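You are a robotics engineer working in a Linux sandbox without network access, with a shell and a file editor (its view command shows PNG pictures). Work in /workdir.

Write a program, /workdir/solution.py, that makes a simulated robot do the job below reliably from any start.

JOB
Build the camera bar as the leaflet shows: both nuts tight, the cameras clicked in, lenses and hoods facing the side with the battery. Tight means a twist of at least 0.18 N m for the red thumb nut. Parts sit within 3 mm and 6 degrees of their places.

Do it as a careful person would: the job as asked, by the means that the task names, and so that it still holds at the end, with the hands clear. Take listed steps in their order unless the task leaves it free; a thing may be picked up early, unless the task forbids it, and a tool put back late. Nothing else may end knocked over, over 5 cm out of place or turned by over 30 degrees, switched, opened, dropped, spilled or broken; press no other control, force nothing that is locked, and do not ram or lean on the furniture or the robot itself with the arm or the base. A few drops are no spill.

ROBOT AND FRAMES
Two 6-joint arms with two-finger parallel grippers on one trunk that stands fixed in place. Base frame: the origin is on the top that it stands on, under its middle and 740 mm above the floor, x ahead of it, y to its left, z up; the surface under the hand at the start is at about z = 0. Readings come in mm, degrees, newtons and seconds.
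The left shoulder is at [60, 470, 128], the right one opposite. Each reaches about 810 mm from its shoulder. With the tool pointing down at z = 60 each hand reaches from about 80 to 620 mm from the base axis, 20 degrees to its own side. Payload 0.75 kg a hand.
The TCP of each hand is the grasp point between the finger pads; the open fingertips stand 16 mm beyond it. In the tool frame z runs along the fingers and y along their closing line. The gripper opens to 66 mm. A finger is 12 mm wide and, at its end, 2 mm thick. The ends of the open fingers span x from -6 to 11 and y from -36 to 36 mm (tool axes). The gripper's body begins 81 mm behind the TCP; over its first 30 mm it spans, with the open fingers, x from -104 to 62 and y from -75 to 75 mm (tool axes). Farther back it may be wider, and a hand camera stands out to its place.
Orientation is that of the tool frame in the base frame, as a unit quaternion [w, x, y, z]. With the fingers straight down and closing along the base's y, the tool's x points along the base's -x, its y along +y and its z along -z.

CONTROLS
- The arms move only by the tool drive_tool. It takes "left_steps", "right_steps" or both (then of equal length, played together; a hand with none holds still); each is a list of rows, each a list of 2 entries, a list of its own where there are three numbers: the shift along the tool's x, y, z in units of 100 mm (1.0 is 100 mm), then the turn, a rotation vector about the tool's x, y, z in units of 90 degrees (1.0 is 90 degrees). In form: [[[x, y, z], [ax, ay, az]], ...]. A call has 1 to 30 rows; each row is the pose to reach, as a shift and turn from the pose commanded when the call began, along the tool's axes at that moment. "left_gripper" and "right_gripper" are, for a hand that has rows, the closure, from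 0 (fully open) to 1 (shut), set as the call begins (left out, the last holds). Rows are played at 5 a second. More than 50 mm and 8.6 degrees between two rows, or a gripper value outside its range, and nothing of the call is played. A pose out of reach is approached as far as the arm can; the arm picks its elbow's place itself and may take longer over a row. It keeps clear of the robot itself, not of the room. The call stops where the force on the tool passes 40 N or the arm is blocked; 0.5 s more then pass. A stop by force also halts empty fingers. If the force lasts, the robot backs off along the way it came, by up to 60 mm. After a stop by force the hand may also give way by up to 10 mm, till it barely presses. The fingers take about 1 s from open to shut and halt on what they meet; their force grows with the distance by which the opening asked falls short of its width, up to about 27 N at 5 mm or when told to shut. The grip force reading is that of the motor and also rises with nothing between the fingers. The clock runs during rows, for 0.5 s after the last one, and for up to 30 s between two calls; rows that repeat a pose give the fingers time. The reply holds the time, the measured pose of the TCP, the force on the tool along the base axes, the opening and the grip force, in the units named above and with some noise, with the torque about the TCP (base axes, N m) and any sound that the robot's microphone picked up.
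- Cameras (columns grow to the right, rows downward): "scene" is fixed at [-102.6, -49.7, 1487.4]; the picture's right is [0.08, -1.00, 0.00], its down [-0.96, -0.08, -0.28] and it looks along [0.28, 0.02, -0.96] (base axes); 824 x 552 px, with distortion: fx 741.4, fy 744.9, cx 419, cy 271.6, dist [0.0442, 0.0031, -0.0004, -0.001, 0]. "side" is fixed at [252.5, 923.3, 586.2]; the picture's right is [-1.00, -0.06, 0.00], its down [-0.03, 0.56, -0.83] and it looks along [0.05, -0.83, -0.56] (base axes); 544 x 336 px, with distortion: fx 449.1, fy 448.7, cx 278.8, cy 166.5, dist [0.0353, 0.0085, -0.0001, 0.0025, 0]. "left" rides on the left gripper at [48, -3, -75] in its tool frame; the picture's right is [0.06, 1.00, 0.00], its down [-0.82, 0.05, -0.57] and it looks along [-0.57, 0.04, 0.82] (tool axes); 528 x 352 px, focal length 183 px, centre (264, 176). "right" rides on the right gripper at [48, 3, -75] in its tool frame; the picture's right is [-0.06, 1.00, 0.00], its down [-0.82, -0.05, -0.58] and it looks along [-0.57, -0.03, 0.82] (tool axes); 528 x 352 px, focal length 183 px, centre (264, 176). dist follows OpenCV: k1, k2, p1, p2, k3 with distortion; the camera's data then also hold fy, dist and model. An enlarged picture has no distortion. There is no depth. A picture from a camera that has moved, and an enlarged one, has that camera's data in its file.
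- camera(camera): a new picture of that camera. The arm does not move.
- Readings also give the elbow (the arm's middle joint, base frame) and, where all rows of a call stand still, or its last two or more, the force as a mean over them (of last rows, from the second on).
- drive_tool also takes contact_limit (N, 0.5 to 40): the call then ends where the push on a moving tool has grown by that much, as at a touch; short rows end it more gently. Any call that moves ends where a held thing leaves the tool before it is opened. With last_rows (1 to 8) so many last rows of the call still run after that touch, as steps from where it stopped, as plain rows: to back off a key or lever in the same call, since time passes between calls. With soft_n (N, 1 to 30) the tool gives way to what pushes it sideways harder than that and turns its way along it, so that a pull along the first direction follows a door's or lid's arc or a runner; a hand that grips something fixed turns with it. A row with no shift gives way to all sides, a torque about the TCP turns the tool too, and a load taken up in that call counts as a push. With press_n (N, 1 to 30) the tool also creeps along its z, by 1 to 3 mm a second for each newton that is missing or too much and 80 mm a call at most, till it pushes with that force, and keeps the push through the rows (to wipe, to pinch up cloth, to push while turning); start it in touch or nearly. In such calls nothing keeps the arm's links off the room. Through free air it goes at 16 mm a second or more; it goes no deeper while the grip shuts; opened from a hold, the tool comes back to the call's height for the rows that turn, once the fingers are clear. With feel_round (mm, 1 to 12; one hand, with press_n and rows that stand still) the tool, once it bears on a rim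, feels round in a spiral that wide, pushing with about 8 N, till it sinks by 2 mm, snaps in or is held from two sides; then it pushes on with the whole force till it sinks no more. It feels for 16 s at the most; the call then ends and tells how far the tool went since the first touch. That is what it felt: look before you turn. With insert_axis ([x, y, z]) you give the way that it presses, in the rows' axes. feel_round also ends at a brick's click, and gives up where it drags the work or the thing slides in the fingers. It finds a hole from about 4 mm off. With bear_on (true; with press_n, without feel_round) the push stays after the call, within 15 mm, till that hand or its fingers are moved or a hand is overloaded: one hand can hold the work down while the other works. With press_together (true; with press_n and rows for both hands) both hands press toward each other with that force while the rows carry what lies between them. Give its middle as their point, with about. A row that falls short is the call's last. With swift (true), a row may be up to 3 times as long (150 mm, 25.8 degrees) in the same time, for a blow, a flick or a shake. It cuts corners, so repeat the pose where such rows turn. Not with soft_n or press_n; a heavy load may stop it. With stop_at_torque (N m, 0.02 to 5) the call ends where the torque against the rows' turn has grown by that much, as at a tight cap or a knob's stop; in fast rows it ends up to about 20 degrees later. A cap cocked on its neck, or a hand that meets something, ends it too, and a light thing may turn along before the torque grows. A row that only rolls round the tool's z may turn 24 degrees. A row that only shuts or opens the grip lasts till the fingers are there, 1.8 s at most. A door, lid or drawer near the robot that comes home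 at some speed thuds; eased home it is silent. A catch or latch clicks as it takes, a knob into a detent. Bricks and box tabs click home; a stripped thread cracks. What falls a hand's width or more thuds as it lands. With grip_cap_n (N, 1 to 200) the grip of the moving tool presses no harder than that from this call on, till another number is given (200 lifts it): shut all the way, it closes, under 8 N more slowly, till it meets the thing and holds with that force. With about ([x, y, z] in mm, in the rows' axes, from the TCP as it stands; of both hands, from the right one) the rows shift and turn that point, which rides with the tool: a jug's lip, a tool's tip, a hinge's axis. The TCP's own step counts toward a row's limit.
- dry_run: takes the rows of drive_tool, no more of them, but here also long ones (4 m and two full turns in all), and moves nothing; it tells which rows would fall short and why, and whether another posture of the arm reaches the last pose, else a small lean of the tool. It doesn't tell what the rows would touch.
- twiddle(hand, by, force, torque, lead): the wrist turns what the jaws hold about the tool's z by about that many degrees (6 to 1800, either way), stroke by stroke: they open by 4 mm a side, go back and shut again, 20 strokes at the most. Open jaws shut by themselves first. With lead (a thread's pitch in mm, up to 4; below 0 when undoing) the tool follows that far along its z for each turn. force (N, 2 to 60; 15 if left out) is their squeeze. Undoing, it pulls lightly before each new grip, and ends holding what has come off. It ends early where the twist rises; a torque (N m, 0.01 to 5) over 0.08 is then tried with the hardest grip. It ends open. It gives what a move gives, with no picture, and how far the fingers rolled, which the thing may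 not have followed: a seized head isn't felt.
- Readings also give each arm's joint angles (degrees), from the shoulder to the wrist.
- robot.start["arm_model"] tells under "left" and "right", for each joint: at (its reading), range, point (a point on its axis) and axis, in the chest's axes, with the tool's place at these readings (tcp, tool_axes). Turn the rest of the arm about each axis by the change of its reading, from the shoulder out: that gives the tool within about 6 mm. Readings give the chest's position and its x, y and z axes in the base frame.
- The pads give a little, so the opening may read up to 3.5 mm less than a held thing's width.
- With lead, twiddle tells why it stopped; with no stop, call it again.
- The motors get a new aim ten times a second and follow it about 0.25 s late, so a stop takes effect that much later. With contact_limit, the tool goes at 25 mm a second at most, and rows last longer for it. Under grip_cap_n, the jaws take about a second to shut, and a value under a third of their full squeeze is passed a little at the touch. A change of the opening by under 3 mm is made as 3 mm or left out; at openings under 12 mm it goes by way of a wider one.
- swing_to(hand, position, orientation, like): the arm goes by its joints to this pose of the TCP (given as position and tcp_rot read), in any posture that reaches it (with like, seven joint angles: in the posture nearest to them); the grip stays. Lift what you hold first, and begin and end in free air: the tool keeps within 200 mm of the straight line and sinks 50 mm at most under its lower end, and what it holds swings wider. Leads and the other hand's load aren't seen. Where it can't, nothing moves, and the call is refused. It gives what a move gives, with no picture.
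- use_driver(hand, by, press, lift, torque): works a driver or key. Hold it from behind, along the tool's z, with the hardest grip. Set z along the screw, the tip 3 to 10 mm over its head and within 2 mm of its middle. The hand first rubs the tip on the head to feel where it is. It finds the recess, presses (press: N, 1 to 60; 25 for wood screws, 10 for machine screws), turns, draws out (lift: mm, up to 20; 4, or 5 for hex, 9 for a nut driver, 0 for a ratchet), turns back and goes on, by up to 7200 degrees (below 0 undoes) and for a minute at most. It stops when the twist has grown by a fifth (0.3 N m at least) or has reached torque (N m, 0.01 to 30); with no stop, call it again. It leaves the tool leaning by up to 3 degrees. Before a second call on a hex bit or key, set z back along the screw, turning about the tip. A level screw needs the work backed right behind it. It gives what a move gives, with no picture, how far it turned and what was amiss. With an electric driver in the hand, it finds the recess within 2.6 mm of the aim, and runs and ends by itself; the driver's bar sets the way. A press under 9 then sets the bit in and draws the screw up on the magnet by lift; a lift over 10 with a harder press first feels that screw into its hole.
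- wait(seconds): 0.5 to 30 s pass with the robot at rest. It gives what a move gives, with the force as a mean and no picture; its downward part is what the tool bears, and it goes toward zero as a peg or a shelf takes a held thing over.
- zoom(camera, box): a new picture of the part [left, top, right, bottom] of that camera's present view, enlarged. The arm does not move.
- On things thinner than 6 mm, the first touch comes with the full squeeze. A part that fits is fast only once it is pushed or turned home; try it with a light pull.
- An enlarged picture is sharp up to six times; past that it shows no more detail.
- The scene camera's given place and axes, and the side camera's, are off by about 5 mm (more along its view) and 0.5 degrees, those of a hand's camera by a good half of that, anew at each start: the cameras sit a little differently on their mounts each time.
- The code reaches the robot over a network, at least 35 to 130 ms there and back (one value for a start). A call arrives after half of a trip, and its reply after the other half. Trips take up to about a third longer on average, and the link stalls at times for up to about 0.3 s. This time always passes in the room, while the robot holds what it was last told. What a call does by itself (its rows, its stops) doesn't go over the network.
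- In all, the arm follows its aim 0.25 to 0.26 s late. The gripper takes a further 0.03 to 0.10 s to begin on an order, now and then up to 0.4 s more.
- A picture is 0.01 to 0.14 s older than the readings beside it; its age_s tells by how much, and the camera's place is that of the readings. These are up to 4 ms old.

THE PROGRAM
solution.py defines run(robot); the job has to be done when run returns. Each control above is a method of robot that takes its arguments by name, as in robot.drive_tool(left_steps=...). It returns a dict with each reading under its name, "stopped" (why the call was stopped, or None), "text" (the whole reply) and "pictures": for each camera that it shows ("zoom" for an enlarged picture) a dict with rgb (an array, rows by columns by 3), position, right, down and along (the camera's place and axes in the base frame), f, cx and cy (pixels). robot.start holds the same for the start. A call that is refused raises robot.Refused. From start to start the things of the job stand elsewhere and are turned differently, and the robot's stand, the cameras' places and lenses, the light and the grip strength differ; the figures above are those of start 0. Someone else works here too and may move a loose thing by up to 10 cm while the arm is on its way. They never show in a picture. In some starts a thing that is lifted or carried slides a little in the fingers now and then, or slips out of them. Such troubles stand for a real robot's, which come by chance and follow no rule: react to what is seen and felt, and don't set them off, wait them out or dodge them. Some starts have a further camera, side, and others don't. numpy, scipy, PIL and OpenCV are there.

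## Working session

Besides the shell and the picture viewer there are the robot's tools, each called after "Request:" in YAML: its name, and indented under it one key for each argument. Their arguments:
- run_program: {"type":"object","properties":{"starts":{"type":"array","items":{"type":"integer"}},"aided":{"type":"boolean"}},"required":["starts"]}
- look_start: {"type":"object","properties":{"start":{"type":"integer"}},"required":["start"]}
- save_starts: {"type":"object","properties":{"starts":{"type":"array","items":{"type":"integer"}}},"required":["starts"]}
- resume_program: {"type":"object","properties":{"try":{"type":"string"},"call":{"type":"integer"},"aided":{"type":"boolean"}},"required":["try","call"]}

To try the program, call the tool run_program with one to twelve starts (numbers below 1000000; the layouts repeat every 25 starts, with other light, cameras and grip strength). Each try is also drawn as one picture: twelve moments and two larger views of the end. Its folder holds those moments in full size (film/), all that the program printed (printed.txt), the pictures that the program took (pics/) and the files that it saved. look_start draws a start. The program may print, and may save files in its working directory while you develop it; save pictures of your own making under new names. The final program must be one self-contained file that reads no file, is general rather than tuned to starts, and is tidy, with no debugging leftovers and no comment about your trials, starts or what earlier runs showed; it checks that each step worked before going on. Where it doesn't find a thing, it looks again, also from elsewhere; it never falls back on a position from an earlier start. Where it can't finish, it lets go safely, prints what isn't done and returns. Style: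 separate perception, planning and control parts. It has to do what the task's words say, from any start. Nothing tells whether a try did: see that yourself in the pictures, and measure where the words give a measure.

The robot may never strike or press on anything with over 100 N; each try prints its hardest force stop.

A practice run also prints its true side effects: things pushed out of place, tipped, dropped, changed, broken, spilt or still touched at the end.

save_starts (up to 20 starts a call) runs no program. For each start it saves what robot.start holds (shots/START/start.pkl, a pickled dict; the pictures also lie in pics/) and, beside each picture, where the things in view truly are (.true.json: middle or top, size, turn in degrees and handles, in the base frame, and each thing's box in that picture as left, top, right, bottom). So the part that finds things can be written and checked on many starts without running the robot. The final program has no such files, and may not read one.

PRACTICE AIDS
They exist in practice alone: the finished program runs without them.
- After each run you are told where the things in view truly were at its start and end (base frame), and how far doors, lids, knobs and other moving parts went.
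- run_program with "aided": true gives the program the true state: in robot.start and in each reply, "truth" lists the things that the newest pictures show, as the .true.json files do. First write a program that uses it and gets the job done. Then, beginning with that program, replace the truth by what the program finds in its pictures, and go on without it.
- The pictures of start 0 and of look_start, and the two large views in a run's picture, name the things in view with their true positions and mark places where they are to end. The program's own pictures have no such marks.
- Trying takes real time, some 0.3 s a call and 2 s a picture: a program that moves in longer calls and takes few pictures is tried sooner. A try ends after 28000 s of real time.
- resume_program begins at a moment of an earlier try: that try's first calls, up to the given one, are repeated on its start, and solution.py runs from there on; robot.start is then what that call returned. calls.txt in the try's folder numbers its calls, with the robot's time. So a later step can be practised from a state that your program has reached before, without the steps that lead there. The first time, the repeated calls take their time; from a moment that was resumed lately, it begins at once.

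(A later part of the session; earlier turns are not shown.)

```bash
cd /workdir; cat src/f_world.py src/g_planner.py
```

```text
# ======================================================================================
# PLANNING: what stands where
# ======================================================================================

class Thing:
    """A thing that lies flat on a level, or askew if that is None.

    votes tell how well each of its kind's lookalikes suits what has been seen.
    """

    def __init__(self, kind, pose, level):
        self.kind, self.pose, self.level = kind, pose, level
        self.votes = np.zeros(len(kind.lookalikes))

    @property
    def middle(self):
        return apply(self.pose, self.kind.middle)

    @property
    def options(self):
        """The lookalikes that it may still be."""
        return [k for k, votes in enumerate(self.votes) if votes > self.votes.max() - 1.0]

    @property
    def levelled(self):
        return self.pose if self.level is None else self.kind.levelled(self.pose, self.level)

    def vote(self, votes):
        """Takes in votes, and takes the thing to be turned as the best lookalike; tells that turn."""
        alikes, votes = self.kind.lookalikes, self.votes + votes
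        best, votes = alikes[votes.argmax()], np.maximum(votes - votes.max(), -2.5)
        self.pose = self.pose @ best
        self.votes = np.array([votes[np.argmin([np.abs(best @ a - b).max() for b in alikes])] for a in alikes])
        return best


class World:
    """The things that have been found, the build's steps, and the room that the robot must keep out of.

    doubted holds things that were not there when a hand came, and shunned the (hand, pose) pairs that led to mishaps.
    """

    TABLE = Boxes.between(((-400, -900, -100), (1100, 900, 0)))
    UNKNOWN = Boxes.between(((0, -400, 0), (700, 400, 120)), ((200, -600, 0), (700, 600, 120)))
    MAST = Boxes.between(((-52, -52, 0), (52, 52, 45)), ((-300, -32, 0), (32, 32, 900)))

    def __init__(self, kinematics):
        self.kinematics, self.steps, self.side = kinematics, leaflet_steps(), 610.0
        self.clear()

    def clear(self):
        self.things, self.doubted, self.shunned, self.surveyed = [], [], [], False

    def of(self, *kinds):
        return [thing for thing in self.things if thing.kind in kinds]

    def add(self, kind, pose):
        """Notes a thing; as it stands on the table, the room beside the table begins only beyond it."""
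        self.things.append(Thing(kind, pose, self.level_at(apply(pose, kind.middle)) if kind in PARTS + [HOLDER] else 0.0))
        self.side = max(self.side, -self.things[-1].middle[1] + 55)
        return self.things[-1]

    def forget(self, thing):
        self.things.remove(thing)
        self.doubted.append(thing)

    @property
    def foot(self):
        return self.of(FOOT)[0]

    @property
    def built(self):
        return [self.foot] + [step.thing for step in self.steps if step.thing]

    @property
    def next_step(self):
        return next((step for step in self.steps if not step.fast), None)

    def loose(self, *kinds):
        return [thing for thing in self.of(*kinds) if thing not in self.built]

    @staticmethod
    def move(things, pose):
        """Moves the first of some things to a pose, and the others with it."""
        change = pose @ np.linalg.inv(things[0].pose)
        for thing in things:
            thing.pose = change @ thing.pose

    @staticmethod
    def shape_of(things):
        """Some things as one shape, in the frame of the first."""
        shape = Shape()
        for thing in things:
            shape.add(thing.kind.shape, inverse(things[0].pose) @ thing.pose)
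        return shape

    def place_of(self, step):
        """Where a step's part goes, given how the parts that carry it sit."""
        nominal = self.foot.pose @ step.place
        places = [c.kind.alike(c.thing.pose, self.foot.pose @ c.place) @ inverse(c.place) @ step.place for c in step.carriers]
        if step.kind is RAIL:
            a, b = (apply(c.thing.pose, (0, 0, 126)) for c in step.carriers)
            return shift(*(a + b) / 2 - 26 * Z) @ turn(2, np.degrees(np.arctan2(*(b - a)[1::-1])))
        if step.kind is NUT:
            return frame(nominal[:3, :3], places[0][:3, 3])
        return places[0] if places else nominal

    def gate_of(self, step):
        """The shift from a step's place to where the hand comes down."""
        return shift(*-step.gate * self.foot.pose[:3, 1])

    def level_at(self, point):
        on_tray = any((np.abs(apply(inverse(tray.pose), point)[:2]) < (138, 143)).all() for tray in self.of(TRAY))
        return TRAY_FLOOR if on_tray else 0.0

    def near(self, point, distance):
        return [thing for thing in self.things
                if np.linalg.norm(thing.middle - point) < distance + np.linalg.norm(thing.kind.size) / 2]

    def shapes_near(self, point, *without):
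        """The (shape, pose) pairs that may hide what is at a point."""
        return [(thing.kind.shape, thing.pose) for thing in self.near(point, 150) if thing not in without]

    def obstacles(self, *without):
        wall = Boxes.between(((-400, -self.side - 200, 0), (1100, -self.side, 1200)), ((780, -900, 0), (1100, 900, 1200)))
        return Boxes.join(self.TABLE, self.MAST, wall, *(() if self.surveyed else (self.UNKNOWN,)),
                          *(thing.kind.boxes.at(thing.pose) for thing in self.things if thing not in without))


# ======================================================================================
# PLANNING: ways through the room
# ======================================================================================

class Router:
    """Plans one arm's ways among fixed boxes, with the boxes that ride on its tool."""

    def __init__(self, kinematics, in_hand, obstacles):
        self.kinematics, self.in_hand = kinematics, in_hand
        self.obstacles, self.base = obstacles, kinematics.base()

    def clearance(self, joints, enough=30.0):
        body = self.kinematics.body(joints, self.in_hand)
        hand = Boxes(body.poses[..., 4:, :, :], body.halves[4:])
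        return np.minimum(body.clearance(self.obstacles, enough), hand.clearance(self.base, enough))

    @staticmethod
    def stride(a, b):
        """About how far the hand's farthest corner moves between joint angles, in mm."""
        return np.linalg.norm((a - b) * (9, 9, 7, 4, 4, 2), axis=-1)

    def route(self, start, goal):
        """Joint angles from the start to the goal, with straight stretches between them, or None."""
        for clear in (24.0, 13.0, 6.0):
            way = self._route(start, goal, clear)
            if way is not None:
                return way
        return None

    def _route(self, start, goal, clear):
        """A way that keeps so many mm clear; near its two ends it may be as tight as they are."""
        ends = np.array([start, goal])
        tools, tight = self.kinematics.forward(ends), self.clearance(ends)

        def free(a, b):
            joints = np.linspace(a, b, int(self.stride(a, b) / 14) + 2)
            away = np.linalg.norm(self.kinematics.forward(joints)[:, None, :3, 3] - tools[:, :3, 3], axis=-1)
            needed = np.minimum((np.minimum(tight, clear) - 1.5 + 0.25 * np.maximum(away - 45, 0)).min(axis=1), clear)
            return (self.clearance(joints) >= needed).all()

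        if free(start, goal):
            return ends
        random = np.random.default_rng(0)
        exits = [shift(*far * way) @ tool for tool in tools for far in (45, 85, 145) for way in
                 (Z, -tool[:3, 2], *(turn(2, yaw_of(tool @ turn(2, 90)) + angle)[:3, 0] + 0.05 * Z for angle in range(0, 360, 45)))]
        lifted = [end - (0, up, bend, 0, -0.5 * (up + bend), 0) for end in ends for up in (8, 18, 32) for bend in (-15, 0, 20)]
        nodes = np.vstack([self.kinematics.solve(np.array(exits)), lifted])
        for spread in (0, 20) if clear < 10 else (0,):
            nodes = np.vstack([nodes, nodes[random.integers(len(nodes), size=3 * spread)] + random.normal(0, spread, (3 * spread, 6))])
            nodes = nodes[self.kinematics.room(nodes) > -2]
            nodes = nodes[self.clearance(nodes) > min(tight.min() - 1, clear)]
            way = self._search(np.vstack([ends, nodes]), free)
            if way is not None:
                return way
        return None

    def _search(self, nodes, free):
        """The shortest way from the first node to the second whose stretches prove free."""
        lengths, proven = self.stride(nodes[:, None], nodes) + 60.0, set()
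        for _ in range(200):
            before = dijkstra(lengths, indices=1, return_predecessors=True)[1]
            if before[0] < 0:
                return None
            way = [0]
            while way[-1] != 1:
                way.append(before[way[-1]])
            for a, b in sorted(set(zip(way, way[1:])) - proven, key=lambda pair: lengths[pair]):
                if not free(nodes[a], nodes[b]):
                    lengths[a, b] = lengths[b, a] = 0.0
                    break
                proven.add((a, b))
            else:
                return nodes[way]
        return None


# ======================================================================================
# PLANNING: grasps, and where to set a part down to grasp it anew
# ======================================================================================

PINCH = 9.0 * Z

# For each kind: the axis along which the fingers close, its width there, and the points to pinch, best first.
GRIPS = {
    UPRIGHT: [(1, 20.0, [(0, 0, 78), (0, 0, 58)])],
    RAIL: [(1, 36.0, [(0, 0, 9.5), (0, 0, 11), (0, 0, 12.5), (0, 0, 13.5)])],
    NUT: [(1, 25.5, [(0, 0, 10), (0, 0, 12), (0, 0, 5)])],
    CRADLE: [(1, 34.8, [(0, 0, 11), (0, 0, 14), (0, 0, 7), (14, 0, 11)]), (0, 58.8, [(0, 0, 13), (0, 0, 10), (0, 0, 7)])],
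    CAMERA: [(0, 52.0, [(0, 0, 42), (0, 0, 31), (0, 0, 20)]), (1, 28.0, [(0, 0, 44), (0, 0, 31), (0, 0, 18)])],
    HOOD: [(0, 58.8, [(0, 4, 15), (0, 4, 11)])],
    BATTERY: [(1, 28.0, [(x, 0, 50) for x in (5, 0, 10, 15, 20)] + [(0, 0, 32), (0, 0, 14)])],
    RECORDER: [(1, 50.0, [(0, 0, 20), (0, 0, 22.5), (0, 0, 8)])],
}


class Grasp:
    """A pose of the tool in a part's frame, with the part's width between the fingers."""

    def __init__(self, pose, width, cost=0.0):
        self.pose, self.width, self.cost = pose, width, cost
        self.opening = min(width + 9.0, 66.0)


def grasps_of(kind):
    angles = sorted({(a + b) % 360 for a in (0, 90, 180, 270) for b in (0, 5, 10, 15, 22, 30, 38, 45, 52, 60, 68, 75, 80, 85)})
    grasps = []
    for order, (axis, width, points) in enumerate(GRIPS[kind]):
        for (rank, point), angle, flip in itertools.product(enumerate(points), angles, (0, 180)):
            pose = shift(*point) @ turn(2, 0 if axis else 90) @ turn(1, angle) @ turn(2, flip) @ shift(*-PINCH)
            grasps.append(Grasp(pose, width, 0.4 * order + 0.25 * rank))
    return grasps


class Transfer:
    """One carry: the hand takes the part, seen as lying at start, with a grasp and sets it down at end."""

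    def __init__(self, hand, grasp, start, end, last, cost):
        self.hand, self.grasp, self.start, self.end, self.last, self.cost = hand, grasp, start, end, last, cost


class Station:
    """A pose at which a part is taken or set down, with the cost of each hand and grasp there.

    rise is how far the part is lifted there, back how far the open hand draws back, tilt how far it may lean,
    and gate a shift by which the lifted part comes in.
    """

    RISE = 34.0

    def __init__(self, planner, pose, rise=RISE, back=42.0, tilt=62.0, weight=1.0, gate=np.eye(4)):
        self.planner, self.rise, self.back, self.gate, self.checked = planner, rise, back, gate, False
        self.poses = pose @ np.array(planner.kind.symmetries)
        self.tools = self.poses[:, None] @ planner.poses
        self.costs = np.full((len(HANDS),) + self.tools.shape[:2], np.inf)
        lean = np.degrees(np.arccos(np.clip(-self.tools[..., 2, 2], -1, 1)))
        usable = (lean <= tilt) & (np.abs(self.tools[..., 2, 1]) < 0.6)
        tools = self.tools[usable]
        lever = apply(pose, planner.kind.middle) - tools[:, :3, 3] - tools[:, :3, :3] @ PINCH
        cost = weight * (lean[usable] / 35) ** 2 + np.linalg.norm(lever[:, :2], axis=1) / 25
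        for index, hand in enumerate(HANDS):
            kinematics = planner.world.kinematics[hand]
            room = kinematics.room(kinematics.solve(self.key_poses(tools)))
            self.costs[index][usable] = np.where(room.min(axis=0) > 1.5, cost + np.maximum(1 - room[0] / 22, 0) ** 2 * 1.5, np.inf)
        for hand, tool in planner.world.shunned:
            self.costs[HANDS.index(hand)] += np.clip(1.2 - self.distances(tool) / 30, 0, 1.2)

    def distances(self, tool):
        """How far each grasp's tool is from a pose, a degree counting for about as much as a mm."""
        return np.linalg.norm((self.tools - tool)[..., :3, :] * (50, 50, 50, 1), axis=(-2, -1))

    def key_poses(self, tools):
        keys = [tools, tools @ shift(z=-self.back), shift(z=self.rise) @ tools]
        return np.array(keys + [self.gate @ key for key in keys[1:] if self.gate[:3, 3].any()])

    def check(self):
        """Rules out the grasps with which the robot would touch something there."""
        self.checked, planner = True, self.planner
        part = planner.kind.boxes.at(self.poses[0])
        for (index, hand), opening in itertools.product(enumerate(HANDS), set(planner.openings)):
            which = np.isfinite(self.costs[index]) & (planner.openings == opening)
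            if not which.any():
                continue
            tools, fingers = self.tools[which], gripper_boxes(opening)
            router = Router(planner.world.kinematics[hand], fingers, planner.obstacles[hand])
            keys = self.key_poses(tools)
            between = np.concatenate([keys, [tools @ shift(z=-self.back / 2), shift(z=self.rise / 2) @ tools]])
            free = (router.clearance(router.kinematics.solve(between)).min(axis=0) > 1.0) & (fingers.at(tools).clearance(part) > 2.0)
            roomy = fingers.grown(np.array([4, 4, -1])).at(tools).clearance(planner.obstacles[hand][1:])
            self.costs[index][which] += np.where(free, np.clip(-roomy / 4, 0, 1), np.inf)

    def favour(self, hand, tool):
        """Makes all grasps dearer but those of this hand with the tool near this pose."""
        self.costs += 1.5
        self.costs[HANDS.index(hand)] -= np.clip(1.5 - self.distances(tool) / 12, 0, 1.5)

    @property
    def best(self):
        """The cost of each hand and grasp with the best of the part's symmetries."""
        return self.costs.min(axis=1).ravel()


class GraspPlanner:
    """Finds the cheapest chain of carries that brings a part to its place."""

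    REGRASP = 3.0

    def __init__(self, world, thing, parked, held=None):
        self.world, self.thing, self.kind, self.held = world, thing, thing.kind, held
        self.grasps = ([held[1]] if held else []) + grasps_of(thing.kind)
        self.poses = np.array([grasp.pose for grasp in self.grasps])
        self.openings = np.array([grasp.opening for grasp in self.grasps])
        self.own = np.tile([grasp.cost for grasp in self.grasps], len(HANDS))
        self.obstacles = {hand: Boxes.join(world.obstacles(thing), parked[hand]) for hand in HANDS}
        self.relays = None

    def plan(self, goal, relays, near=None):
        """The first carry of the best chain to the goal, or None; near is a hand and a pose that it had better keep."""
        if self.held:
            start, first = None, np.full(len(self.own), np.inf)
            first[HANDS.index(self.held[0]) * len(self.grasps)] = 0.0
        else:
            start = Station(self, self.thing.pose)
            start.check()
            if near:
                start.favour(*near)
            first = start.best
        if not goal.checked:
            goal.check()
        stations = self.free_stations() if relays else []
        while True:
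            values, chain = goal.best + self.own, []
            costs = np.array([station.best for station in stations]).reshape(-1, len(values))
            if self.held:
                fresh = np.tile(np.where(np.arange(len(self.grasps)) == 0, np.inf, 0.0), len(HANDS))
            else:
                fresh = 0.0
            for _ in range(3 if len(stations) else 0):
                onward = costs + values + fresh
                via = costs + onward.min(axis=1, keepdims=True) + self.REGRASP + self.own
                chain.insert(0, (via.min(axis=0) < values, via.argmin(axis=0), onward.argmin(axis=1)))
                values = np.minimum(values, via.min(axis=0))
            choice = int(np.argmin(first + values))
            if not np.isfinite(first[choice] + values[choice]):
                return None
            used, link = [], choice
            for better, station, onward in chain:
                if better[link]:
                    used.append(stations[station[link]])
                    link = onward[station[link]]
            if all(station.checked for station in used):
                break
            next(station for station in used if not station.checked).check()
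        hand, grasp = divmod(choice, len(self.grasps))
        start, end = (s and s.poses[s.costs[hand, :, grasp].argmin()] for s in (start, (used + [goal])[0]))
        return Transfer(HANDS[hand], self.grasps[grasp], start, end, not used, first[choice] + values[choice])

    def free_stations(self):
        """Stations at free spots of the table and the trays, for the ways in which the part stands well."""
        if self.relays is None:
            kind, world = self.kind, self.world
            fixed = Boxes.join(world.obstacles(self.thing)[1:], *(arm.base() for arm in world.kinematics.values()))
            spots = [(x, y, world.level_at((x, y, 0))) for x in range(90, 500, 20) for y in range(-440, 441, 20)]
            spots = np.array([shift(*spot) for spot in spots])
            on_pocket = world.foot.pose @ shift(-25, -30, 28)
            self.relays = [Station(self, on_pocket)] if kind is RAIL and kind.boxes.at(on_pocket).clearance(fixed) > -1 else []
            for rest in kind.rests.values():
                for lying in (rest @ alike for alike in kind.lookalikes if abs(alike[2, 2] - 1) > 1 or alike is kind.lookalikes[0]):
                    if not self.worth_resting(lying):
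                        continue
                    for yaw in range(0, max(360 // len(kind.symmetries), 1), 30):
                        poses = spots @ turn(2, yaw) @ lying
                        room = self.room_round(poses, fixed)
                        self.relays += [Station(self, poses[k]) for k in self.spread_out(spots, room)]
        return self.relays

    def worth_resting(self, lying):
        """Whether to set the part down in this way: upright or as it lies, or any way while it is far from upright."""
        up = self.thing.pose[2, :3]
        return lying[2, 2] > 0.9 or lying[2, :3] @ up > 0.9 or up[2] < -0.3 or self.kind is CAMERA and lying[2, 1] > 0.9

    def room_round(self, poses, fixed):
        """How much room there is beside the part at each of some poses on the floor."""
        boxes = self.kind.boxes.at(poses)
        above_floor = fixed[fixed.poses[:, 2, 3] + fixed.halves[:, 2] > TRAY_FLOOR + 1]
        return boxes.clearance(above_floor, 60.0)

    @staticmethod
    def spread_out(spots, room):
        """The roomiest spots near some points between and before the arms."""
        chosen = set()
        for point in ((200, 0), (170, -130), (170, 130), (330, -200), (330, 200), (380, -370), (380, 370)):
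            merit = np.where(room > 14, room - 0.25 * np.linalg.norm(spots[:, :2, 3] - point, axis=1), -np.inf)
            if np.isfinite(merit.max()):
                chosen.add(int(merit.argmax()))
        return chosen
```

```bash
cd /workdir; cat src/h_vantage.py src/k_arm.py src/l_eyes.py
```

```text
# ======================================================================================
# PLANNING: where to look from
# ======================================================================================

def vantages(router, mount, point, distances, clear, slant=55):
    """Joint angles with which the hand's camera sees a point over its fingers, with so many mm of room."""
    random, count = np.random.default_rng(0), 1500
    angles = random.uniform((0, 180 - slant, 0), (360, 180, 360), (count, 3))
    sights = frame(Rotation.from_euler("ZYZ", angles, degrees=True).as_matrix(), point)
    sights[:, :3, 3] -= sights[:, :3, 2] * random.uniform(*distances, (count, 1))
    joints = router.kinematics.solve(sights @ turn(0, -17) @ inverse(mount))
    joints = joints[router.kinematics.room(joints) > 8]
    return joints[router.clearance(joints, clear + 1) > clear]


def showings(router, thing, grasp, view):
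    """Joint angles with which a held thing turns the side with its spots to a fixed camera, high over the table."""
    kinematics = router.kinematics
    joints = np.random.default_rng(0).uniform((-90, -40, 26, -100, 12, -160), (90, 25, 90, 100, 80, 160), (40000, 6))
    poses = kinematics.forward(joints) @ inverse(grasp.pose)
    middles, normals = poses[:, :3, 3], poses[:, :3, :3] @ thing.kind.spots[0, 1]
    facing = (unit(view.pose[:3, 3] - middles) * normals).sum(axis=1)
    good = (facing > 0.7) & (middles[:, 0] > 160) & (middles[:, 2] < 860) & view.inside(view.project(middles)[0], 70)
    joints, poses = joints[good], poses[good]
    free = router.clearance(joints) > 29
    joints, poses = joints[free][:150], poses[free][:150]
    hand = gripper_boxes(grasp.width)
    bare = [not kinematics.body(q, hand).shape().hides(view.pose[:3, 3], apply(pose, thing.kind.spots.sum(axis=1))).any()
            for q, pose in zip(joints, poses)]
    return joints[np.array(bare, bool)]


def nut_stroke(router, place):
    """Joint angles along a long clockwise stroke of the hand round a nut's place, with as little lean as will do."""
    best = np.zeros((0, 6))
    for lean in (0, 4, -4, 7, -7, 10, -10, 13, -13, 16, -16, 20, -20):
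        hold = shift(z=11.5) @ turn(1, 180 + lean) @ shift(*-PINCH)
        tools = np.array([place @ turn(2, -angle) @ hold for angle in range(0, 720, 10)])
        joints = router.kinematics.solve(np.array([tools, tools @ shift(z=-30)]))
        blocked = ((router.kinematics.room(joints) < 4) | (router.clearance(joints) < 0.5)).any(axis=0)
        ends = np.flatnonzero(np.r_[True, blocked, True])
        longest = np.diff(ends).argmax()
        best = max(best, joints[0, ends[longest]:ends[longest + 1] - 1], key=len)
        if len(best) > 11:
            break
    return best


class HoleSearch:
    """Where an opening is likely to be, round where it was seen, given the spots at which a part did not go in."""

    def __init__(self):
        self.spots = np.array(list(itertools.product(np.linspace(-4, 4, 21), repeat=2)))
        self.odds = np.exp(-0.5 * (self.spots ** 2).sum(axis=1) / 1.3 ** 2)

    def nearness(self, spot):
        return np.exp(-(np.linalg.norm(self.spots - spot, axis=-1) / 1.3) ** 4)

    def likeliest(self):
        return self.spots[(self.nearness(self.spots[:, None]) @ self.odds).argmax()]

    def rule_out(self, spot):
        self.odds *= 1 - 0.9 * self.nearness(spot)


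# ======================================================================================
# CONTROL: the robot and its arms
# ======================================================================================

class Link:
    """Calls the robot, keeps its latest readings and counts the clicks that it hears."""

    def __init__(self, robot):
        self.robot, self.reading, self.clicks = robot, robot.start, 0

    def call(self, control, **arguments):
        try:
            reply = getattr(self.robot, control)(**arguments)
        except self.robot.Refused as refusal:
            raise Mishap(f"{control} was refused ({refusal})") from refusal
        if "left_position" in reply:
            self.reading = reply
        self.clicks += any(sound in reply["text"].partition("heard:")[2] for sound in ("snap", "click"))
        note_call(control, arguments, reply)  # DEV
        return reply


class Arm:
    """Moves one arm to true poses, allowing for its joints' offsets, their sag and their friction."""

    OPEN = 66.0
    # By how much each joint's aim leads it while it moves down (first row) and up (second row) its scale.
    LAG = np.array([[-0.16, -2.55, -0.75, -0.12, -0.27, -0.2], [0.12, -0.17, 0.05, 0.15, 0.2, 0.14]])
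    STILL = np.array([0.015, 0.05, 0.03, 0.05, 0.05, 0.1])

    def __init__(self, hand, link, calibration):
        self.hand, self.link, self.calibration = hand, link, calibration
        self.nominal, self.kinematics = calibration.nominal[hand], calibration.kinematics[hand]
        self.mount = inverse(self.read_pose) @ View(link.reading["pictures"][hand]).read
        self.aim, self.lag, self.synced = self.read_pose, self.LAG.copy(), False
        self.thing, self.grasp = None, None

    def value(self, name):
        return self.link.reading[f"{self.hand}_{name}"]

    @property
    def read_joints(self):
        return self.nominal.joints(self.link.reading)

    @property
    def read_pose(self):
        return self.nominal.forward(self.read_joints)

    @property
    def joints(self):
        return self.read_joints + self.calibration.offsets(self.hand)

    @property
    def pose(self):
        return self.kinematics.forward(self.joints)

    @property
    def force(self):
        return np.array(self.value("wrist_force"))

    @property
    def opening(self):
        return self.grasp.width if self.thing else self.value("width")

    @property
    def holds(self):
        return self.value("width") > self.grasp.width - 5

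    @property
    def in_hand(self):
        """The boxes that ride on the tool."""
        boxes = gripper_boxes(self.opening)
        return Boxes.join(boxes, self.thing.kind.boxes.at(inverse(self.grasp.pose))) if self.thing else boxes

    @property
    def body(self):
        return Boxes.join(self.kinematics.body(self.joints, self.in_hand), self.kinematics.base())

    def play(self, poses, opening=None, **options):
        """Commands these poses, as they would be read, one to a row; tells why it stopped, if it did."""
        if opening is not None:
            options[self.hand + "_gripper"] = float(np.clip(1 - opening / self.OPEN, 0, 1))
        for first in range(0, len(poses), 30):
            batch = poses[first:first + 30]
            steps = [inverse(self.aim) @ pose for pose in batch]
            rows = [[(step[:3, 3] / 100).tolist(), (rotation_vector(step) / 90).tolist()] for step in steps]
            reply = self.link.call("drive_tool", **{self.hand + "_steps": rows}, **options)
            self.aim = batch[-1]
            if reply["stopped"]:
                self.aim, self.synced = self.read_pose, False
                return reply["stopped"]
        return None

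    def rows(self, aims, pace):
        """Poses through the aims for the joints, at most pace mm apart, with a gentle start and end."""
        fine = np.vstack([np.linspace(a, b, 20, endpoint=False) for a, b in zip(aims, aims[1:])] + [aims[-1]])
        poses = self.nominal.forward(fine)
        shifts = np.linalg.norm(np.diff(poses[:, :3, 3], axis=0), axis=1)
        turns = np.degrees(Rotation.from_matrix(poses[1:, :3, :3] @ poses[:-1, :3, :3].transpose(0, 2, 1)).magnitude())
        swings = np.abs(np.diff(fine, axis=0)).max(axis=1)
        efforts = np.max([shifts / pace, turns / min(7.5, pace / 4), swings / 10.0], axis=0)
        length = np.r_[0, np.cumsum(efforts + 1e-9)]
        count = int(np.ceil(length[-1]))
        strides = np.minimum(1, 0.4 * np.minimum(np.arange(count + 2) + 1, np.arange(count + 2)[::-1] + 1))
        marks = np.cumsum(strides) / strides.sum() * length[-1] if count > 1 else length[-1:]
        return list(self.nominal.forward(np.column_stack([np.interp(marks, length, column) for column in fine.T])))

    def follow(self, stretches, pace=40.0, opening=None, free=True, **options):
        """Goes through runs of true joint angles, slowing between the runs; each joint's aim leads by its lag."""
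        offsets, rows = self.calibration.offsets(self.hand), []
        here, aim = self.read_joints, self.nominal.solve(self.aim)
        for stretch in stretches:
            aims, before = [aim], here
            for there in np.atleast_2d(stretch) - offsets:
                lag, moving = np.where(there > here, self.lag[1], self.lag[0]), np.abs(there - here) > self.STILL
                aims += [np.where(moving, here + lag, aim), np.where(moving, there + lag, aim)]
                before, here, aim = here, np.where(moving, there, here), aims[-1]
            rows += self.rows(aims, pace)
        stopped = self.play(rows + rows[-1:] * 2, opening, **options)
        if free and not stopped and self.synced:
            self.learn_lag(here - before)
        return stopped

    def learn_lag(self, move):
        """Notes how far behind its aim each joint has come to rest after its last move."""
        lag = self.nominal.solve(self.aim) - self.read_joints
        note_lag(self.read_joints, move, lag)  # DEV
        for k in np.flatnonzero(np.abs(move) > self.STILL):
            way = int(move[k] > 0)
            learnt = self.lag[way, k] + 0.25 * (lag[k] - self.lag[way, k])
            self.lag[way, k] = np.clip(learnt, self.LAG[way, k] - 0.6, self.LAG[way, k] + 0.6)

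    def line(self, *targets, pace=14.0, **options):
        """Goes straight from one true pose to the next."""
        stretches = []
        for start, target in zip((self.pose,) + targets, targets):
            twist = twist_between(start, target)
            count = int(max(np.linalg.norm(twist[:3]) / 15, np.linalg.norm(twist[3:]) / 5)) + 1
            stretches.append(self.kinematics.solve(np.array([nudged(start, twist * (k + 1) / count) for k in range(count)])))
        return self.follow(stretches, pace, **options)

    def settle(self, target, point, within=0.6, slack=2.5, tries=6):
        """Corrects the hand till a point of it is right over where the target has it, up to slack mm off in height.

        Small misses are left to the waist and the wrist, which have far less friction than shoulder and elbow.
        """
        light, weights = [0, 3, 4, 5], np.array([1.0, 1.0, 0.1, 0.3, 0.3, 1.5])
        for _ in range(tries):
            here, goal = self.pose @ shift(*point), self.joints
            miss = twist_between(here, target @ shift(*point))
            log("   settle", miss)  # DEV
            if abs(miss[2]) > slack or np.hypot(*miss[3:5]) > 1.3:
                goal = self.kinematics.solve(target)
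            elif np.hypot(*miss[:2]) > within or abs(miss[5]) > within:
                jacobian = self.kinematics.jacobian(goal, point)[:, light] * weights[:, None]
                goal[light] += np.linalg.solve(jacobian.T @ jacobian + 0.02 * np.eye(4), jacobian.T @ (miss * weights))
            else:
                return
            if self.follow([goal], 14.0):
                raise Mishap("the hand met something")

    def grip(self, opening):
        """Opens or shuts the fingers where they are, and tells their opening."""
        self.play([self.aim] * 4, opening)
        return self.value("width")

    @property
    def resting_aim(self):
        """The aim that just bears the arm's weight where it is, so that its joints do not creep."""
        return self.nominal.forward(self.read_joints + self.lag.mean(axis=0))

    def rest(self):
        self.play([self.resting_aim])

    def sync(self):
        """In free air, gives the arm an aim that is exactly known."""
        if self.synced:
            return
        aim, self.synced = self.resting_aim, True
        quaternion = np.roll(Rotation.from_matrix(aim[:3, :3]).as_quat(), 1)
        with contextlib.suppress(Mishap):
            reply = self.link.call("swing_to", hand=self.hand, position=aim[:3, 3].tolist(),
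                                   orientation=quaternion.tolist(), like=list(self.value("joint angles")))
            self.aim = self.read_pose if reply["stopped"] else aim

    def press(self, *forces):
        """Pushes straight down with one force after the other, till something clicks, and eases off again.

        The robot moves the aim meanwhile, so it can only be estimated afterwards.
        """
        clicks, down = self.link.clicks, (self.pose[:3, :3].T @ -Z).tolist()
        for force in forces:
            if self.play([self.aim] * 8, press_n=force, insert_axis=down):
                return
            log("  pressed", force, self.pose[:3, 3], self.force)  # DEV
            if self.link.clicks > clicks:
                break
        if not self.play([self.aim] * 8, press_n=1, insert_axis=down):
            self.aim, self.synced = frame(self.aim[:3, :3], self.resting_aim[:3, 3]), False
        log("  eased", self.pose[:3, 3], self.force)  # DEV


# ======================================================================================
# CONTROL: the cameras, and the arms' ways through the room
# ======================================================================================

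class Eyes:
    """Takes pictures, and notes on each where its camera truly is and which of the robot's parts it shows."""

    MAST_FOOT = Boxes.between(((-50, -50, 0), (50, 50, 30))).shape()

    def __init__(self, link, calibration, arms):
        self.link, self.calibration, self.arms = link, calibration, arms
        self.lenses = {camera: View(link.reading["pictures"][camera]) for camera in HANDS + ("scene",)}

    def _noted(self, view, camera):
        view.camera = camera
        if camera in HANDS:
            arm = self.arms[camera]
            view.joints = arm.nominal.solve(view.read @ inverse(arm.mount))
            view.tool = arm.kinematics.forward(view.joints + self.calibration.offsets(camera))
            view.blockers = [(finger_shape(arm.opening), view.tool)]
        else:
            bodies = [boxes for arm in self.arms.values() for boxes in
                      (arm.kinematics.body(arm.joints, gripper_boxes(arm.opening)), arm.kinematics.base())]
            view.blockers = [(Boxes.join(*bodies).shape(), np.eye(4)), (self.MAST_FOOT, np.eye(4))]
        view.pose = self.calibration.camera(view)
        return view

    def outlook(self, camera):
        """A camera's present view, without a new picture."""
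        view = copy.copy(self.lenses[camera])
        if camera in HANDS:
            view.read = self.arms[camera].read_pose @ self.arms[camera].mount
        return self._noted(view, camera)

    def wide(self, camera):
        return self._noted(View(self.link.call("camera", camera=camera)["pictures"][camera]), camera)

    def _zoom(self, camera, corner, size):
        return self.link.call("zoom", camera=camera, box=[int(round(v)) for v in (*corner, *corner + size)])["pictures"]["zoom"]

    def close(self, camera, points, margin=12.0):
        """An enlarged view of some points and so many mm round them; finer than the shapes are known is of no use."""
        view = self.outlook(camera)
        pixels, depth = view.project(np.atleast_2d(points))
        pixels, per_mm = np.clip(pixels, 0, view.size), view.focal[0] / max(np.median(depth), 30.0)
        low, high = pixels.min(axis=0) - margin * per_mm, pixels.max(axis=0) + margin * per_mm
        size = view.size * min(max(((high - low) / view.size).max(), 0.2 * per_mm, 1 / 6), 0.9)
        return self._noted(View(self._zoom(camera, np.clip((low + high - size) / 2, 0, view.size - size), size)), camera)

    def table(self):
        """The scene camera's view of the whole table, joined from enlarged pictures."""
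        view = self.outlook("scene")
        pixels, depth = view.project(table_grid(20).reshape(-1, 3))
        pixels = pixels[view.inside(pixels)]
        zoom = np.clip(np.median(depth) / view.focal[0] / 0.7, 1.5, 4)
        size, low, high = view.size / zoom, pixels.min(axis=0), pixels.max(axis=0)
        counts = np.ceil((high - low - size) / (size - 100 / zoom)).astype(int) + 1
        corners = itertools.product(*(np.linspace(a, b, n) for a, b, n in zip(low, np.maximum(high - size, low), counts)))
        tiles = [self._zoom("scene", np.array(corner), size) for corner in corners
                 if (np.abs(pixels - corner - size / 2) < 0.45 * size).all(axis=1).any()]
        return self._noted(View(joined(tiles)), "scene")


class Mover:
    """Takes an arm through free air, with the other one drawn up out of its way."""

    PARKED = {"left": np.array([-8.0, -5, 35, 0, 30, 0]), "right": np.array([8.0, -5, 35, 0, 30, 0])}

    def __init__(self, world, arms):
        self.world, self.arms = world, arms
        self.margins = dict.fromkeys(HANDS, 25.0)

    def other(self, arm):
        return self.arms[HANDS[1 - HANDS.index(arm.hand)]]

    def nearest_first(self, point):
        return sorted(self.arms.values(), key=lambda arm: np.linalg.norm(arm.pose[:3, 3] - point))

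    def parked_bodies(self):
        """For each hand, the room that the other arm takes while it is parked."""
        others = {hand: self.other(arm) for hand, arm in self.arms.items()}
        return {hand: Boxes.join(arm.kinematics.body(self.PARKED[arm.hand], gripper_boxes(arm.OPEN)), arm.kinematics.base())
                for hand, arm in others.items()}

    def router(self, arm, opening=None):
        in_hand = arm.in_hand if opening is None else gripper_boxes(opening)
        obstacles = Boxes.join(self.world.obstacles(arm.thing), self.other(arm).body)
        return Router(arm.kinematics, in_hand.grown(self.margins[arm.hand]), obstacles)

    def travel(self, arm, joints, opening=None):
        """Goes to the joint angles; False if no way is found."""
        way = self.router(arm, opening).route(arm.joints, joints)
        log("  travel", arm.hand, joints.round(), None if way is None else len(way))  # DEV
        if way is None:
            return False
        arm.sync()
        stopped = arm.follow(way[1:], opening=opening)
        if arm.thing:
            arm.thing.pose = arm.pose @ inverse(arm.grasp.pose)
        if stopped:
            raise Mishap(f"the {arm.hand} arm was stopped on its way ({stopped})")
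        return True

    def park(self, arm):
        if np.abs(arm.joints - self.PARKED[arm.hand]).max() > 9 and not self.travel(arm, self.PARKED[arm.hand]):
            raise Mishap(f"the {arm.hand} arm finds no way out")

    def go(self, arm, joints, opening=None):
        self.park(self.other(arm))
        return self.travel(arm, joints, opening)

    def go_near(self, arm, choices, costs=0.0):
        """Goes to the nearest of some rows of joint angles that can be reached; tells its index, or None."""
        for index in np.argsort(Router.stride(choices, arm.joints) + costs)[:5]:
            if self.go(arm, choices[index]):
                return index
        return None
```

```bash
cd /workdir; cat src/m_scout.py src/z_job.py
```

```text
# ======================================================================================
# CONTROL: looking, to keep the world up to date
# ======================================================================================

class Scout:
    """Moves the cameras about, and enters what they show in the world and in the calibration."""

    RESTING = np.diag([4.0, 4.0, 0.6, 0.25, 0.25, 4.0]) ** 2
    ASKEW = np.diag([4.0, 4.0, 4.0, 6.0, 6.0, 5.0]) ** 2
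    STANDING = np.diag([2.0, 2.0, 0.8, 0.3, 0.3, 1.0]) ** 2
    SLIDING = np.diag([0.5, 0.5, 0.1, 0.15, 0.15, 0.4]) ** 2

    def __init__(self, world, calibration, eyes, mover):
        self.world, self.calibration, self.eyes, self.mover = world, calibration, eyes, mover
        self.arms = mover.arms

    def calibrate(self):
        """Lets all cameras see the foot, and begins again if it has been moved meanwhile."""
        for _ in range(4):
            self.world.clear()
            self.search([FOOT], hands=False)
            if not self.world.of(FOOT):
                raise Failure("the foot is not to be found")
            foot = self.world.foot
            view = self.eyes.close("scene", apply(foot.pose, FOOT.shape.points), 30)
            before = Fit([view], FOOT.shape, foot.pose, np.diag([5, 5, 10, 0.7, 0.7, 2]) ** 2)
            self.calibration.begin(foot.pose)
            self.calibration.add(view, before.pose, before.information)
            seen = [self.sight_foot(arm) for arm in self.arms.values()]
            self.clear_view()
            later = self.eyes.close("scene", apply(foot.pose, FOOT.shape.points), 30)
            later.pose = view.pose
            after = Fit([later], FOOT.shape, before.pose, np.diag([5, 5, 0.5, 0.1, 0.1, 2]) ** 2)
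            log("calibration", seen, before.score, after.score, gap_between(before.pose, after.pose), self.calibration.values)  # DEV
            if all(seen) and after.score > 0.8 * before.score and np.less(gap_between(before.pose, after.pose), (1.0, 0.5)).all():
                self.world.clear()
                self.world.add(FOOT, self.calibration.foot())
                self.mover.margins = dict.fromkeys(HANDS, 0.0)
                return
        raise Failure("the cameras could not be calibrated on the foot")

    def sight_foot(self, arm, count=9):
        """Looks at the foot from postures that differ as much as they can; tells whether enough of them saw it."""
        self.mover.park(self.mover.other(arm))
        groups = [vantages(self.mover.router(arm), arm.mount, self.world.foot.middle, distances, 20, 65)
                  for distances in ((240, 360), (360, 600))]
        choices, far = np.vstack(groups), np.repeat([0, 1], [len(group) for group in groups])
        novelty, good = np.full(len(choices), 90.0), 0
        for _ in range(2 * count):
            index = self.mover.go_near(arm, choices, -60 * novelty + 1e4 * far * (good < 2))
            if index is None:
                break
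            novelty = np.minimum(novelty, np.linalg.norm((choices - choices[index]) * (1, 1.5, 1.5, 0.6, 1, 0.3), axis=1))
            wide, foot = self.eyes.wide(arm.hand), self.calibration.foot()
            doubt = self.calibration.foot_doubt(wide)
            rough = Fit.anywhere(wide, FOOT.shape, foot, doubt, count=12)
            close = self.eyes.close(arm.hand, apply(rough.pose, FOOT.shape.points))
            fit = Fit([close], FOOT.shape, foot, doubt, start=rough.pose)
            log("  foot", rough.score, fit.score, fit.seen, twist_between(foot, fit.pose))  # DEV
            keep_picture(close, [(FOOT.shape, fit.pose)], "cal")  # DEV
            if fit.score > 0.55 and fit.seen > 50:
                self.calibration.add(close, fit.pose, fit.information)
                good += 1
                if good == count:
                    break
        return good >= count - 3

    def clear_view(self):
        for arm in self.arms.values():
            self.mover.park(arm)

    def search(self, kinds, hands=True):
        """Looks for the things of these kinds that the world lacks, from one place after another till it has them."""
        views = []
        for view in self.table_views(hands):
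            views.append(view)
            if len(views) == 1 and self.world.surveyed:
                self.review(view)
            if self.take_from(view, kinds, len(views) > 2):
                return
            if len(views) == 2 and any(self.take_from(seen, kinds, True) for seen in views):
                return
        self.world.doubted.clear()

    def review(self, view):
        """Follows the build in the scene camera's view, and forgets the loose things that have left their places."""
        world, survey = self.world, Survey(view, self.world.level_at)
        shape, around = world.shape_of(world.built), view.around(world.foot.middle, 330, 1.4)
        for spread in (3, 15, 50):
            fit = Fit.anywhere(around, shape, world.foot.levelled, np.diag([spread, spread, 1, 0.2, 0.2, spread / 4]) ** 2)
            log("  review build", fit.score, twist_between(world.foot.pose, fit.pose))  # DEV
            if fit.score > 0.5:
                world.move(world.built, fit.pose)
                break
        for thing in world.built:
            survey.take(thing.kind, thing.pose)
        for thing in set(world.loose(*PARTS)) - {arm.thing for arm in self.arms.values()}:
            mark = survey.examine(thing.kind, thing.levelled)[0]
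            log("  review", thing.kind.name, mark)  # DEV
            if mark is not None and mark < 0.5:
                world.things.remove(thing)

    def table_views(self, hands):
        """Views of the table: the scene camera's with the arms turned out and in, then the hands' own."""
        self.clear_view()
        yield self.eyes.table()
        for arm in self.arms.values():
            self.mover.travel(arm, self.mover.PARKED[arm.hand] * (5, 1, 1, 1, 1, 1) - (0, 25, 0, 0, 0, 0))
        yield self.eyes.table()
        for x, y in itertools.product((330, 130, 520), (-480, -300, -100, 100, 300, 480)) if hands else ():
            arm = self.arms["left" if y > 0 else "right"]
            self.mover.park(self.mover.other(arm))
            choices = vantages(self.mover.router(arm), arm.mount, np.array([x, y, 0.0]), (330, 420), 25)
            if self.mover.go_near(arm, choices, 2000 * arm.kinematics.forward(choices)[:, 2, 2]) is not None:
                yield self.eyes.wide(arm.hand)

    def take_from(self, view, kinds, any_way):
        """Enters the missing things that a view shows; tells whether all are known now."""
        world, survey = self.world, Survey(view, self.world.level_at, self.world.doubted)
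        for thing in world.things:
            survey.take(thing.kind, thing.pose)
        if view.camera == "scene" and not world.of(LEAFLET):
            world.add(LEAFLET, survey.leaflet())
        for group in ([FOOT, TRAY], PARTS):
            wanted = {kind: kind.count - len(world.of(kind)) for kind in group if kind in kinds}
            for kind, pose in survey.find(wanted, any_way):
                thing = world.add(kind, pose)
                thing.vote(votes_in(view, kind, pose) * {CAMERA: 1.0, HOOD: 0.5}.get(kind, 0.0))
                if kind is UPRIGHT and pose[2, 2] > 0.9 and not any(t.kind is HOLDER for t in world.near(pose[:3, 3], 0)):
                    world.add(HOLDER, pose)
        world.surveyed = world.surveyed or kinds != [FOOT]
        return all(len(world.of(kind)) == kind.count for kind in kinds if kind is not TRAY)

    def inspect(self, arm, thing):
        """Finds a loose thing, and those round it, from where the hand stands."""
        kind, guess, wide = thing.kind, thing.levelled, self.eyes.wide(arm.hand)
        others = self.world.shapes_near(thing.middle, thing, *self.world.of(TRAY))
        close = self.eyes.close(arm.hand, apply(guess, kind.shape.points), 18)
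        views = [wide.around(thing.middle, np.linalg.norm(kind.size) + 30, 0.6), close]
        fit = Fit.closely(views, kind.shape, guess, self.RESTING, others)
        log("  inspect", kind.name, fit.score, fit.seen, twist_between(guess, fit.pose))  # DEV
        if fit.score < 0.65:
            askew = Fit.closely(views, kind.shape, guess, self.ASKEW, others)
            log("  askew", askew.score, askew.seen, twist_between(guess, askew.pose))  # DEV
            if askew.score > max(fit.score + 0.12, 0.55):
                fit, thing.level = askew, None
        keep_picture(close, [(kind.shape, fit.pose)], "see")  # DEV
        if not shows(close, kind, fit):
            self.world.forget(thing)
            raise Mishap(f"the {kind.name} is not where it was")
        for holder in self.world.near(thing.pose[:3, 3], 0) if kind is UPRIGHT else ():
            if holder.kind is HOLDER:
                holder.pose = fit.pose
        thing.pose = fit.pose
        thing.vote(votes_in(close, kind, fit.pose, others) * (0.4 if kind is HOOD else 1.0))
        for other in self.world.near(thing.middle, 70):
            if other is not thing and other not in self.world.built and other.kind in PARTS + [TRAY]:
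                fit = Fit([wide], other.kind.shape, other.levelled, self.RESTING / 2, self.world.shapes_near(other.middle, other))
                log("   neighbour", other.kind.name, fit.score, fit.seen, twist_between(other.pose, fit.pose))  # DEV
                if fit.score > 0.55 and fit.seen > 8:
                    other.pose = fit.pose

    def find_held(self, arm, views):
        """Finds how the held thing sits in the hand."""
        thing, tool = arm.thing, views[0].tool
        guess = tool @ inverse(arm.grasp.pose)
        pinch = shift(*apply(tool, PINCH)) @ frame(tool[:3, :3], 0.0)
        lever = np.eye(6)
        lever[:3, 3:] = np.radians(np.cross(np.eye(3), guess[:3, 3] - pinch[:3, 3])).T
        doubt = lever @ doubt_in(pinch, [2.0, 0.8, 2.0, 0.7, 3.0, 0.7]) @ lever.T
        fit = Fit.closely(views, thing.kind.shape, guess, doubt, self.world.shapes_near(thing.middle, thing))
        log("  held", fit.score, fit.seen, twist_between(inverse(tool) @ guess, inverse(tool) @ fit.pose))  # DEV
        if not shows(views[-1], thing.kind, fit):
            keep_picture(views[-1], [(thing.kind.shape, fit.pose)], "lost")  # DEV
            raise Mishap(f"the {thing.kind.name} is not where the hand should have it")
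        thing.pose = fit.pose
        arm.grasp = Grasp(inverse(thing.pose) @ tool, arm.grasp.width)

    def check_held(self, arm):
        arm.thing.pose = arm.pose @ inverse(arm.grasp.pose)
        views = [self.eyes.wide(arm.hand), self.eyes.close(arm.hand, apply(arm.thing.pose, arm.thing.kind.shape.points))]
        self.find_held(arm, views)
        keep_picture(views[-1], [(arm.thing.kind.shape, arm.thing.pose)], "held")  # DEV
        arm.grasp.pose = inverse(arm.thing.vote(votes_in(views[-1], arm.thing.kind, arm.thing.pose))) @ arm.grasp.pose

    def show(self, arm):
        """Holds a thing up to the scene camera till it is plain which way round it is."""
        thing = arm.thing
        for _ in range(3):
            choices = showings(self.mover.router(arm), thing, arm.grasp, self.eyes.outlook("scene"))
            if self.mover.go_near(arm, choices, -2.0 * np.minimum(Router.stride(choices, arm.joints), 200)) is None:
                break
            view = self.eyes.close("scene", apply(thing.pose, thing.kind.shape.points), 30)
            view.blockers = [(finger_shape(arm.opening), arm.pose)]
            fit = Fit.closely([view.around(thing.middle, 80, 0.7), view], thing.kind.shape, thing.pose, np.diag([5, 5, 4, 1, 1, 1]) ** 2)
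            log("  shown", fit.score, twist_between(thing.pose, fit.pose))  # DEV
            keep_picture(view, [(thing.kind.shape, fit.pose)], "show")  # DEV
            arm.grasp.pose = inverse(thing.vote(votes_in(view, thing.kind, fit.pose))) @ arm.grasp.pose
            if len(thing.options) == 1:
                return
        raise Mishap(f"it is not plain which way round the {thing.kind.name} is")

    def find_build(self, views):
        """Finds the build, and then its bar and its foot apart, as the uprights have some play between them."""
        world = self.world
        others = world.shapes_near(world.foot.middle, *world.built, *world.of(TRAY, LEAFLET))
        fit = Fit.closely(views, world.shape_of(world.built), world.foot.levelled, self.STANDING, others)
        log("  build", fit.score, fit.seen, twist_between(world.foot.pose, fit.pose))  # DEV
        if fit.score < 0.45:
            keep_picture(views[0], [(world.shape_of(world.built), fit.pose)], "lost")  # DEV
            raise Mishap("the foot is not where it was")
        world.move(world.built, fit.pose)
        bar = [thing for thing in world.built if thing.kind in (RAIL, NUT, CRADLE, CAMERA, HOOD)]
        if bar:
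            self.refine(views, bar)
            self.refine(views, [thing for thing in world.built if thing.kind in (FOOT, RECORDER, BATTERY)])

    def refine(self, views, things):
        """Follows things that may have slid a little together."""
        others = [(thing.kind.shape, thing.pose) for thing in self.world.near(things[0].middle, 200) if thing not in things]
        fit = Fit(views, self.world.shape_of(things), things[0].pose, self.SLIDING, others, (4, 3, 2))
        log("  refine", things[0].kind.name, len(things), fit.score, fit.seen, twist_between(things[0].pose, fit.pose))  # DEV
        if fit.score > 0.5:
            self.world.move(things, fit.pose)

    def site_views(self, arm, step):
        """A wide view, and close ones of where a step's part meets what carries it."""
        place = self.world.place_of(step)
        points = [[(x, 0, z) for z in (0, 45)] for x in STUD_X] if step.kind is RAIL else [
            [(x, y, z) for x in step.kind.size[0] / 2 * np.array([-1, 1]) for y in step.kind.size[1] / 2 * np.array([-1, 1])
             for z in (0, step.depth + 30)]]
        return [self.eyes.wide(arm.hand)] + [self.eyes.close(arm.hand, apply(place, group)) for group in points]

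    def take_aim(self, arm, step):
        """Finds the held part and what will carry it in the same pictures; tells the tool's pose that brings it in."""
        thing, views = arm.thing, self.site_views(arm, step)
        self.find_held(arm, views)
        self.find_build(views)
        for carrier in step.carriers:
            self.refine(views, [carrier.thing])
        keep_picture(views[-1], [(thing.kind.shape, thing.pose), (self.world.shape_of(self.world.built), self.world.foot.pose)], "aim")  # DEV
        return thing.kind.alike(self.world.place_of(step) @ step.entry, thing.pose) @ arm.grasp.pose

    def find_at_place(self, arm, step, thing):
        """Finds a part that has been let go at its place; tells the twist by which it is off, in the place's axes."""
        views = self.site_views(arm, step)
        self.find_build(views)
        place = thing.kind.alike(self.world.place_of(step), thing.pose)
        others = self.world.shapes_near(thing.middle, thing)
        fits = [Fit.closely(views, thing.kind.shape, guess, np.diag([1.5, 1.5, 3.0, 2.0, 2.0, 2.0]) ** 2, others)
                for guess in (place, nudged(place, twist_between(place, thing.pose) * 0.6))]
        fit = max(fits, key=lambda fit: fit.score)
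        off = twist_between(np.eye(4), inverse(place) @ fit.pose)
        log("  seat", fit.score, fit.seen, off)  # DEV
        keep_picture(views[-1], [(thing.kind.shape, fit.pose), (self.world.shape_of(self.world.built), self.world.foot.pose)], "seat")  # DEV
        if not shows(views[-1], thing.kind, fit):
            self.world.forget(thing)
            raise Mishap(f"the {thing.kind.name} is not at its place")
        thing.pose, thing.level = fit.pose, None
        return off


# ======================================================================================
# THE JOB
# ======================================================================================

class Job:
    """Works through the leaflet."""

    TRIES = 7

    def __init__(self, robot):
        self.link = Link(robot)
        calibration = Calibration(robot.start)
        self.world = World(calibration.kinematics)
        self.arms = {hand: Arm(hand, self.link, calibration) for hand in HANDS}
        self.mover = Mover(self.world, self.arms)
        self.scout = Scout(self.world, calibration, Eyes(self.link, calibration, self.arms), self.mover)
        self.handler = Handler(self.world, self.mover, self.scout)
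        self.fitter = Fitter(self.world, self.scout, self.handler)

    def build(self):
        self.persist(self.look_round)
        while self.world.next_step:
            self.persist(self.take_step)
        self.persist(self.scout.clear_view)

    def look_round(self):
        self.scout.calibrate()
        self.scout.search([TRAY] + PARTS)

    def take_step(self):
        step = self.world.next_step
        checkpoint(step.kind.name)  # DEV
        if step.thing is None:
            arm, end = self.handler.fetch(step)
            self.fitter.fit(arm, step, end)
        if not step.fast:
            self.fitter.make_fast(step)

    def persist(self, action):
        """Tries an action till it works, with the hands drawn back and a fresh look after each mishap."""
        for attempt in range(self.TRIES):
            try:
                if attempt:
                    self.recover()
                action()
                self.world.shunned.clear()
                return
            except Mishap as mishap:
                print(f"Mishap: {mishap}.")
                log("MISHAP", mishap)  # DEV
        raise Failure("no try has worked")

    def recover(self):
        if self.handler.intent:
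            self.world.shunned.append(self.handler.intent)
        for arm in self.arms.values():
            self.handler.back_off(arm)
        if self.world.surveyed:
            self.scout.search(PARTS)


def run(robot):
    job = Job(robot)
    job = dev_begin(job)  # DEV
    try:
        job.build()
    except Failure as failure:
        print("Not done:", failure)
        log("NOT DONE", failure)  # DEV
```

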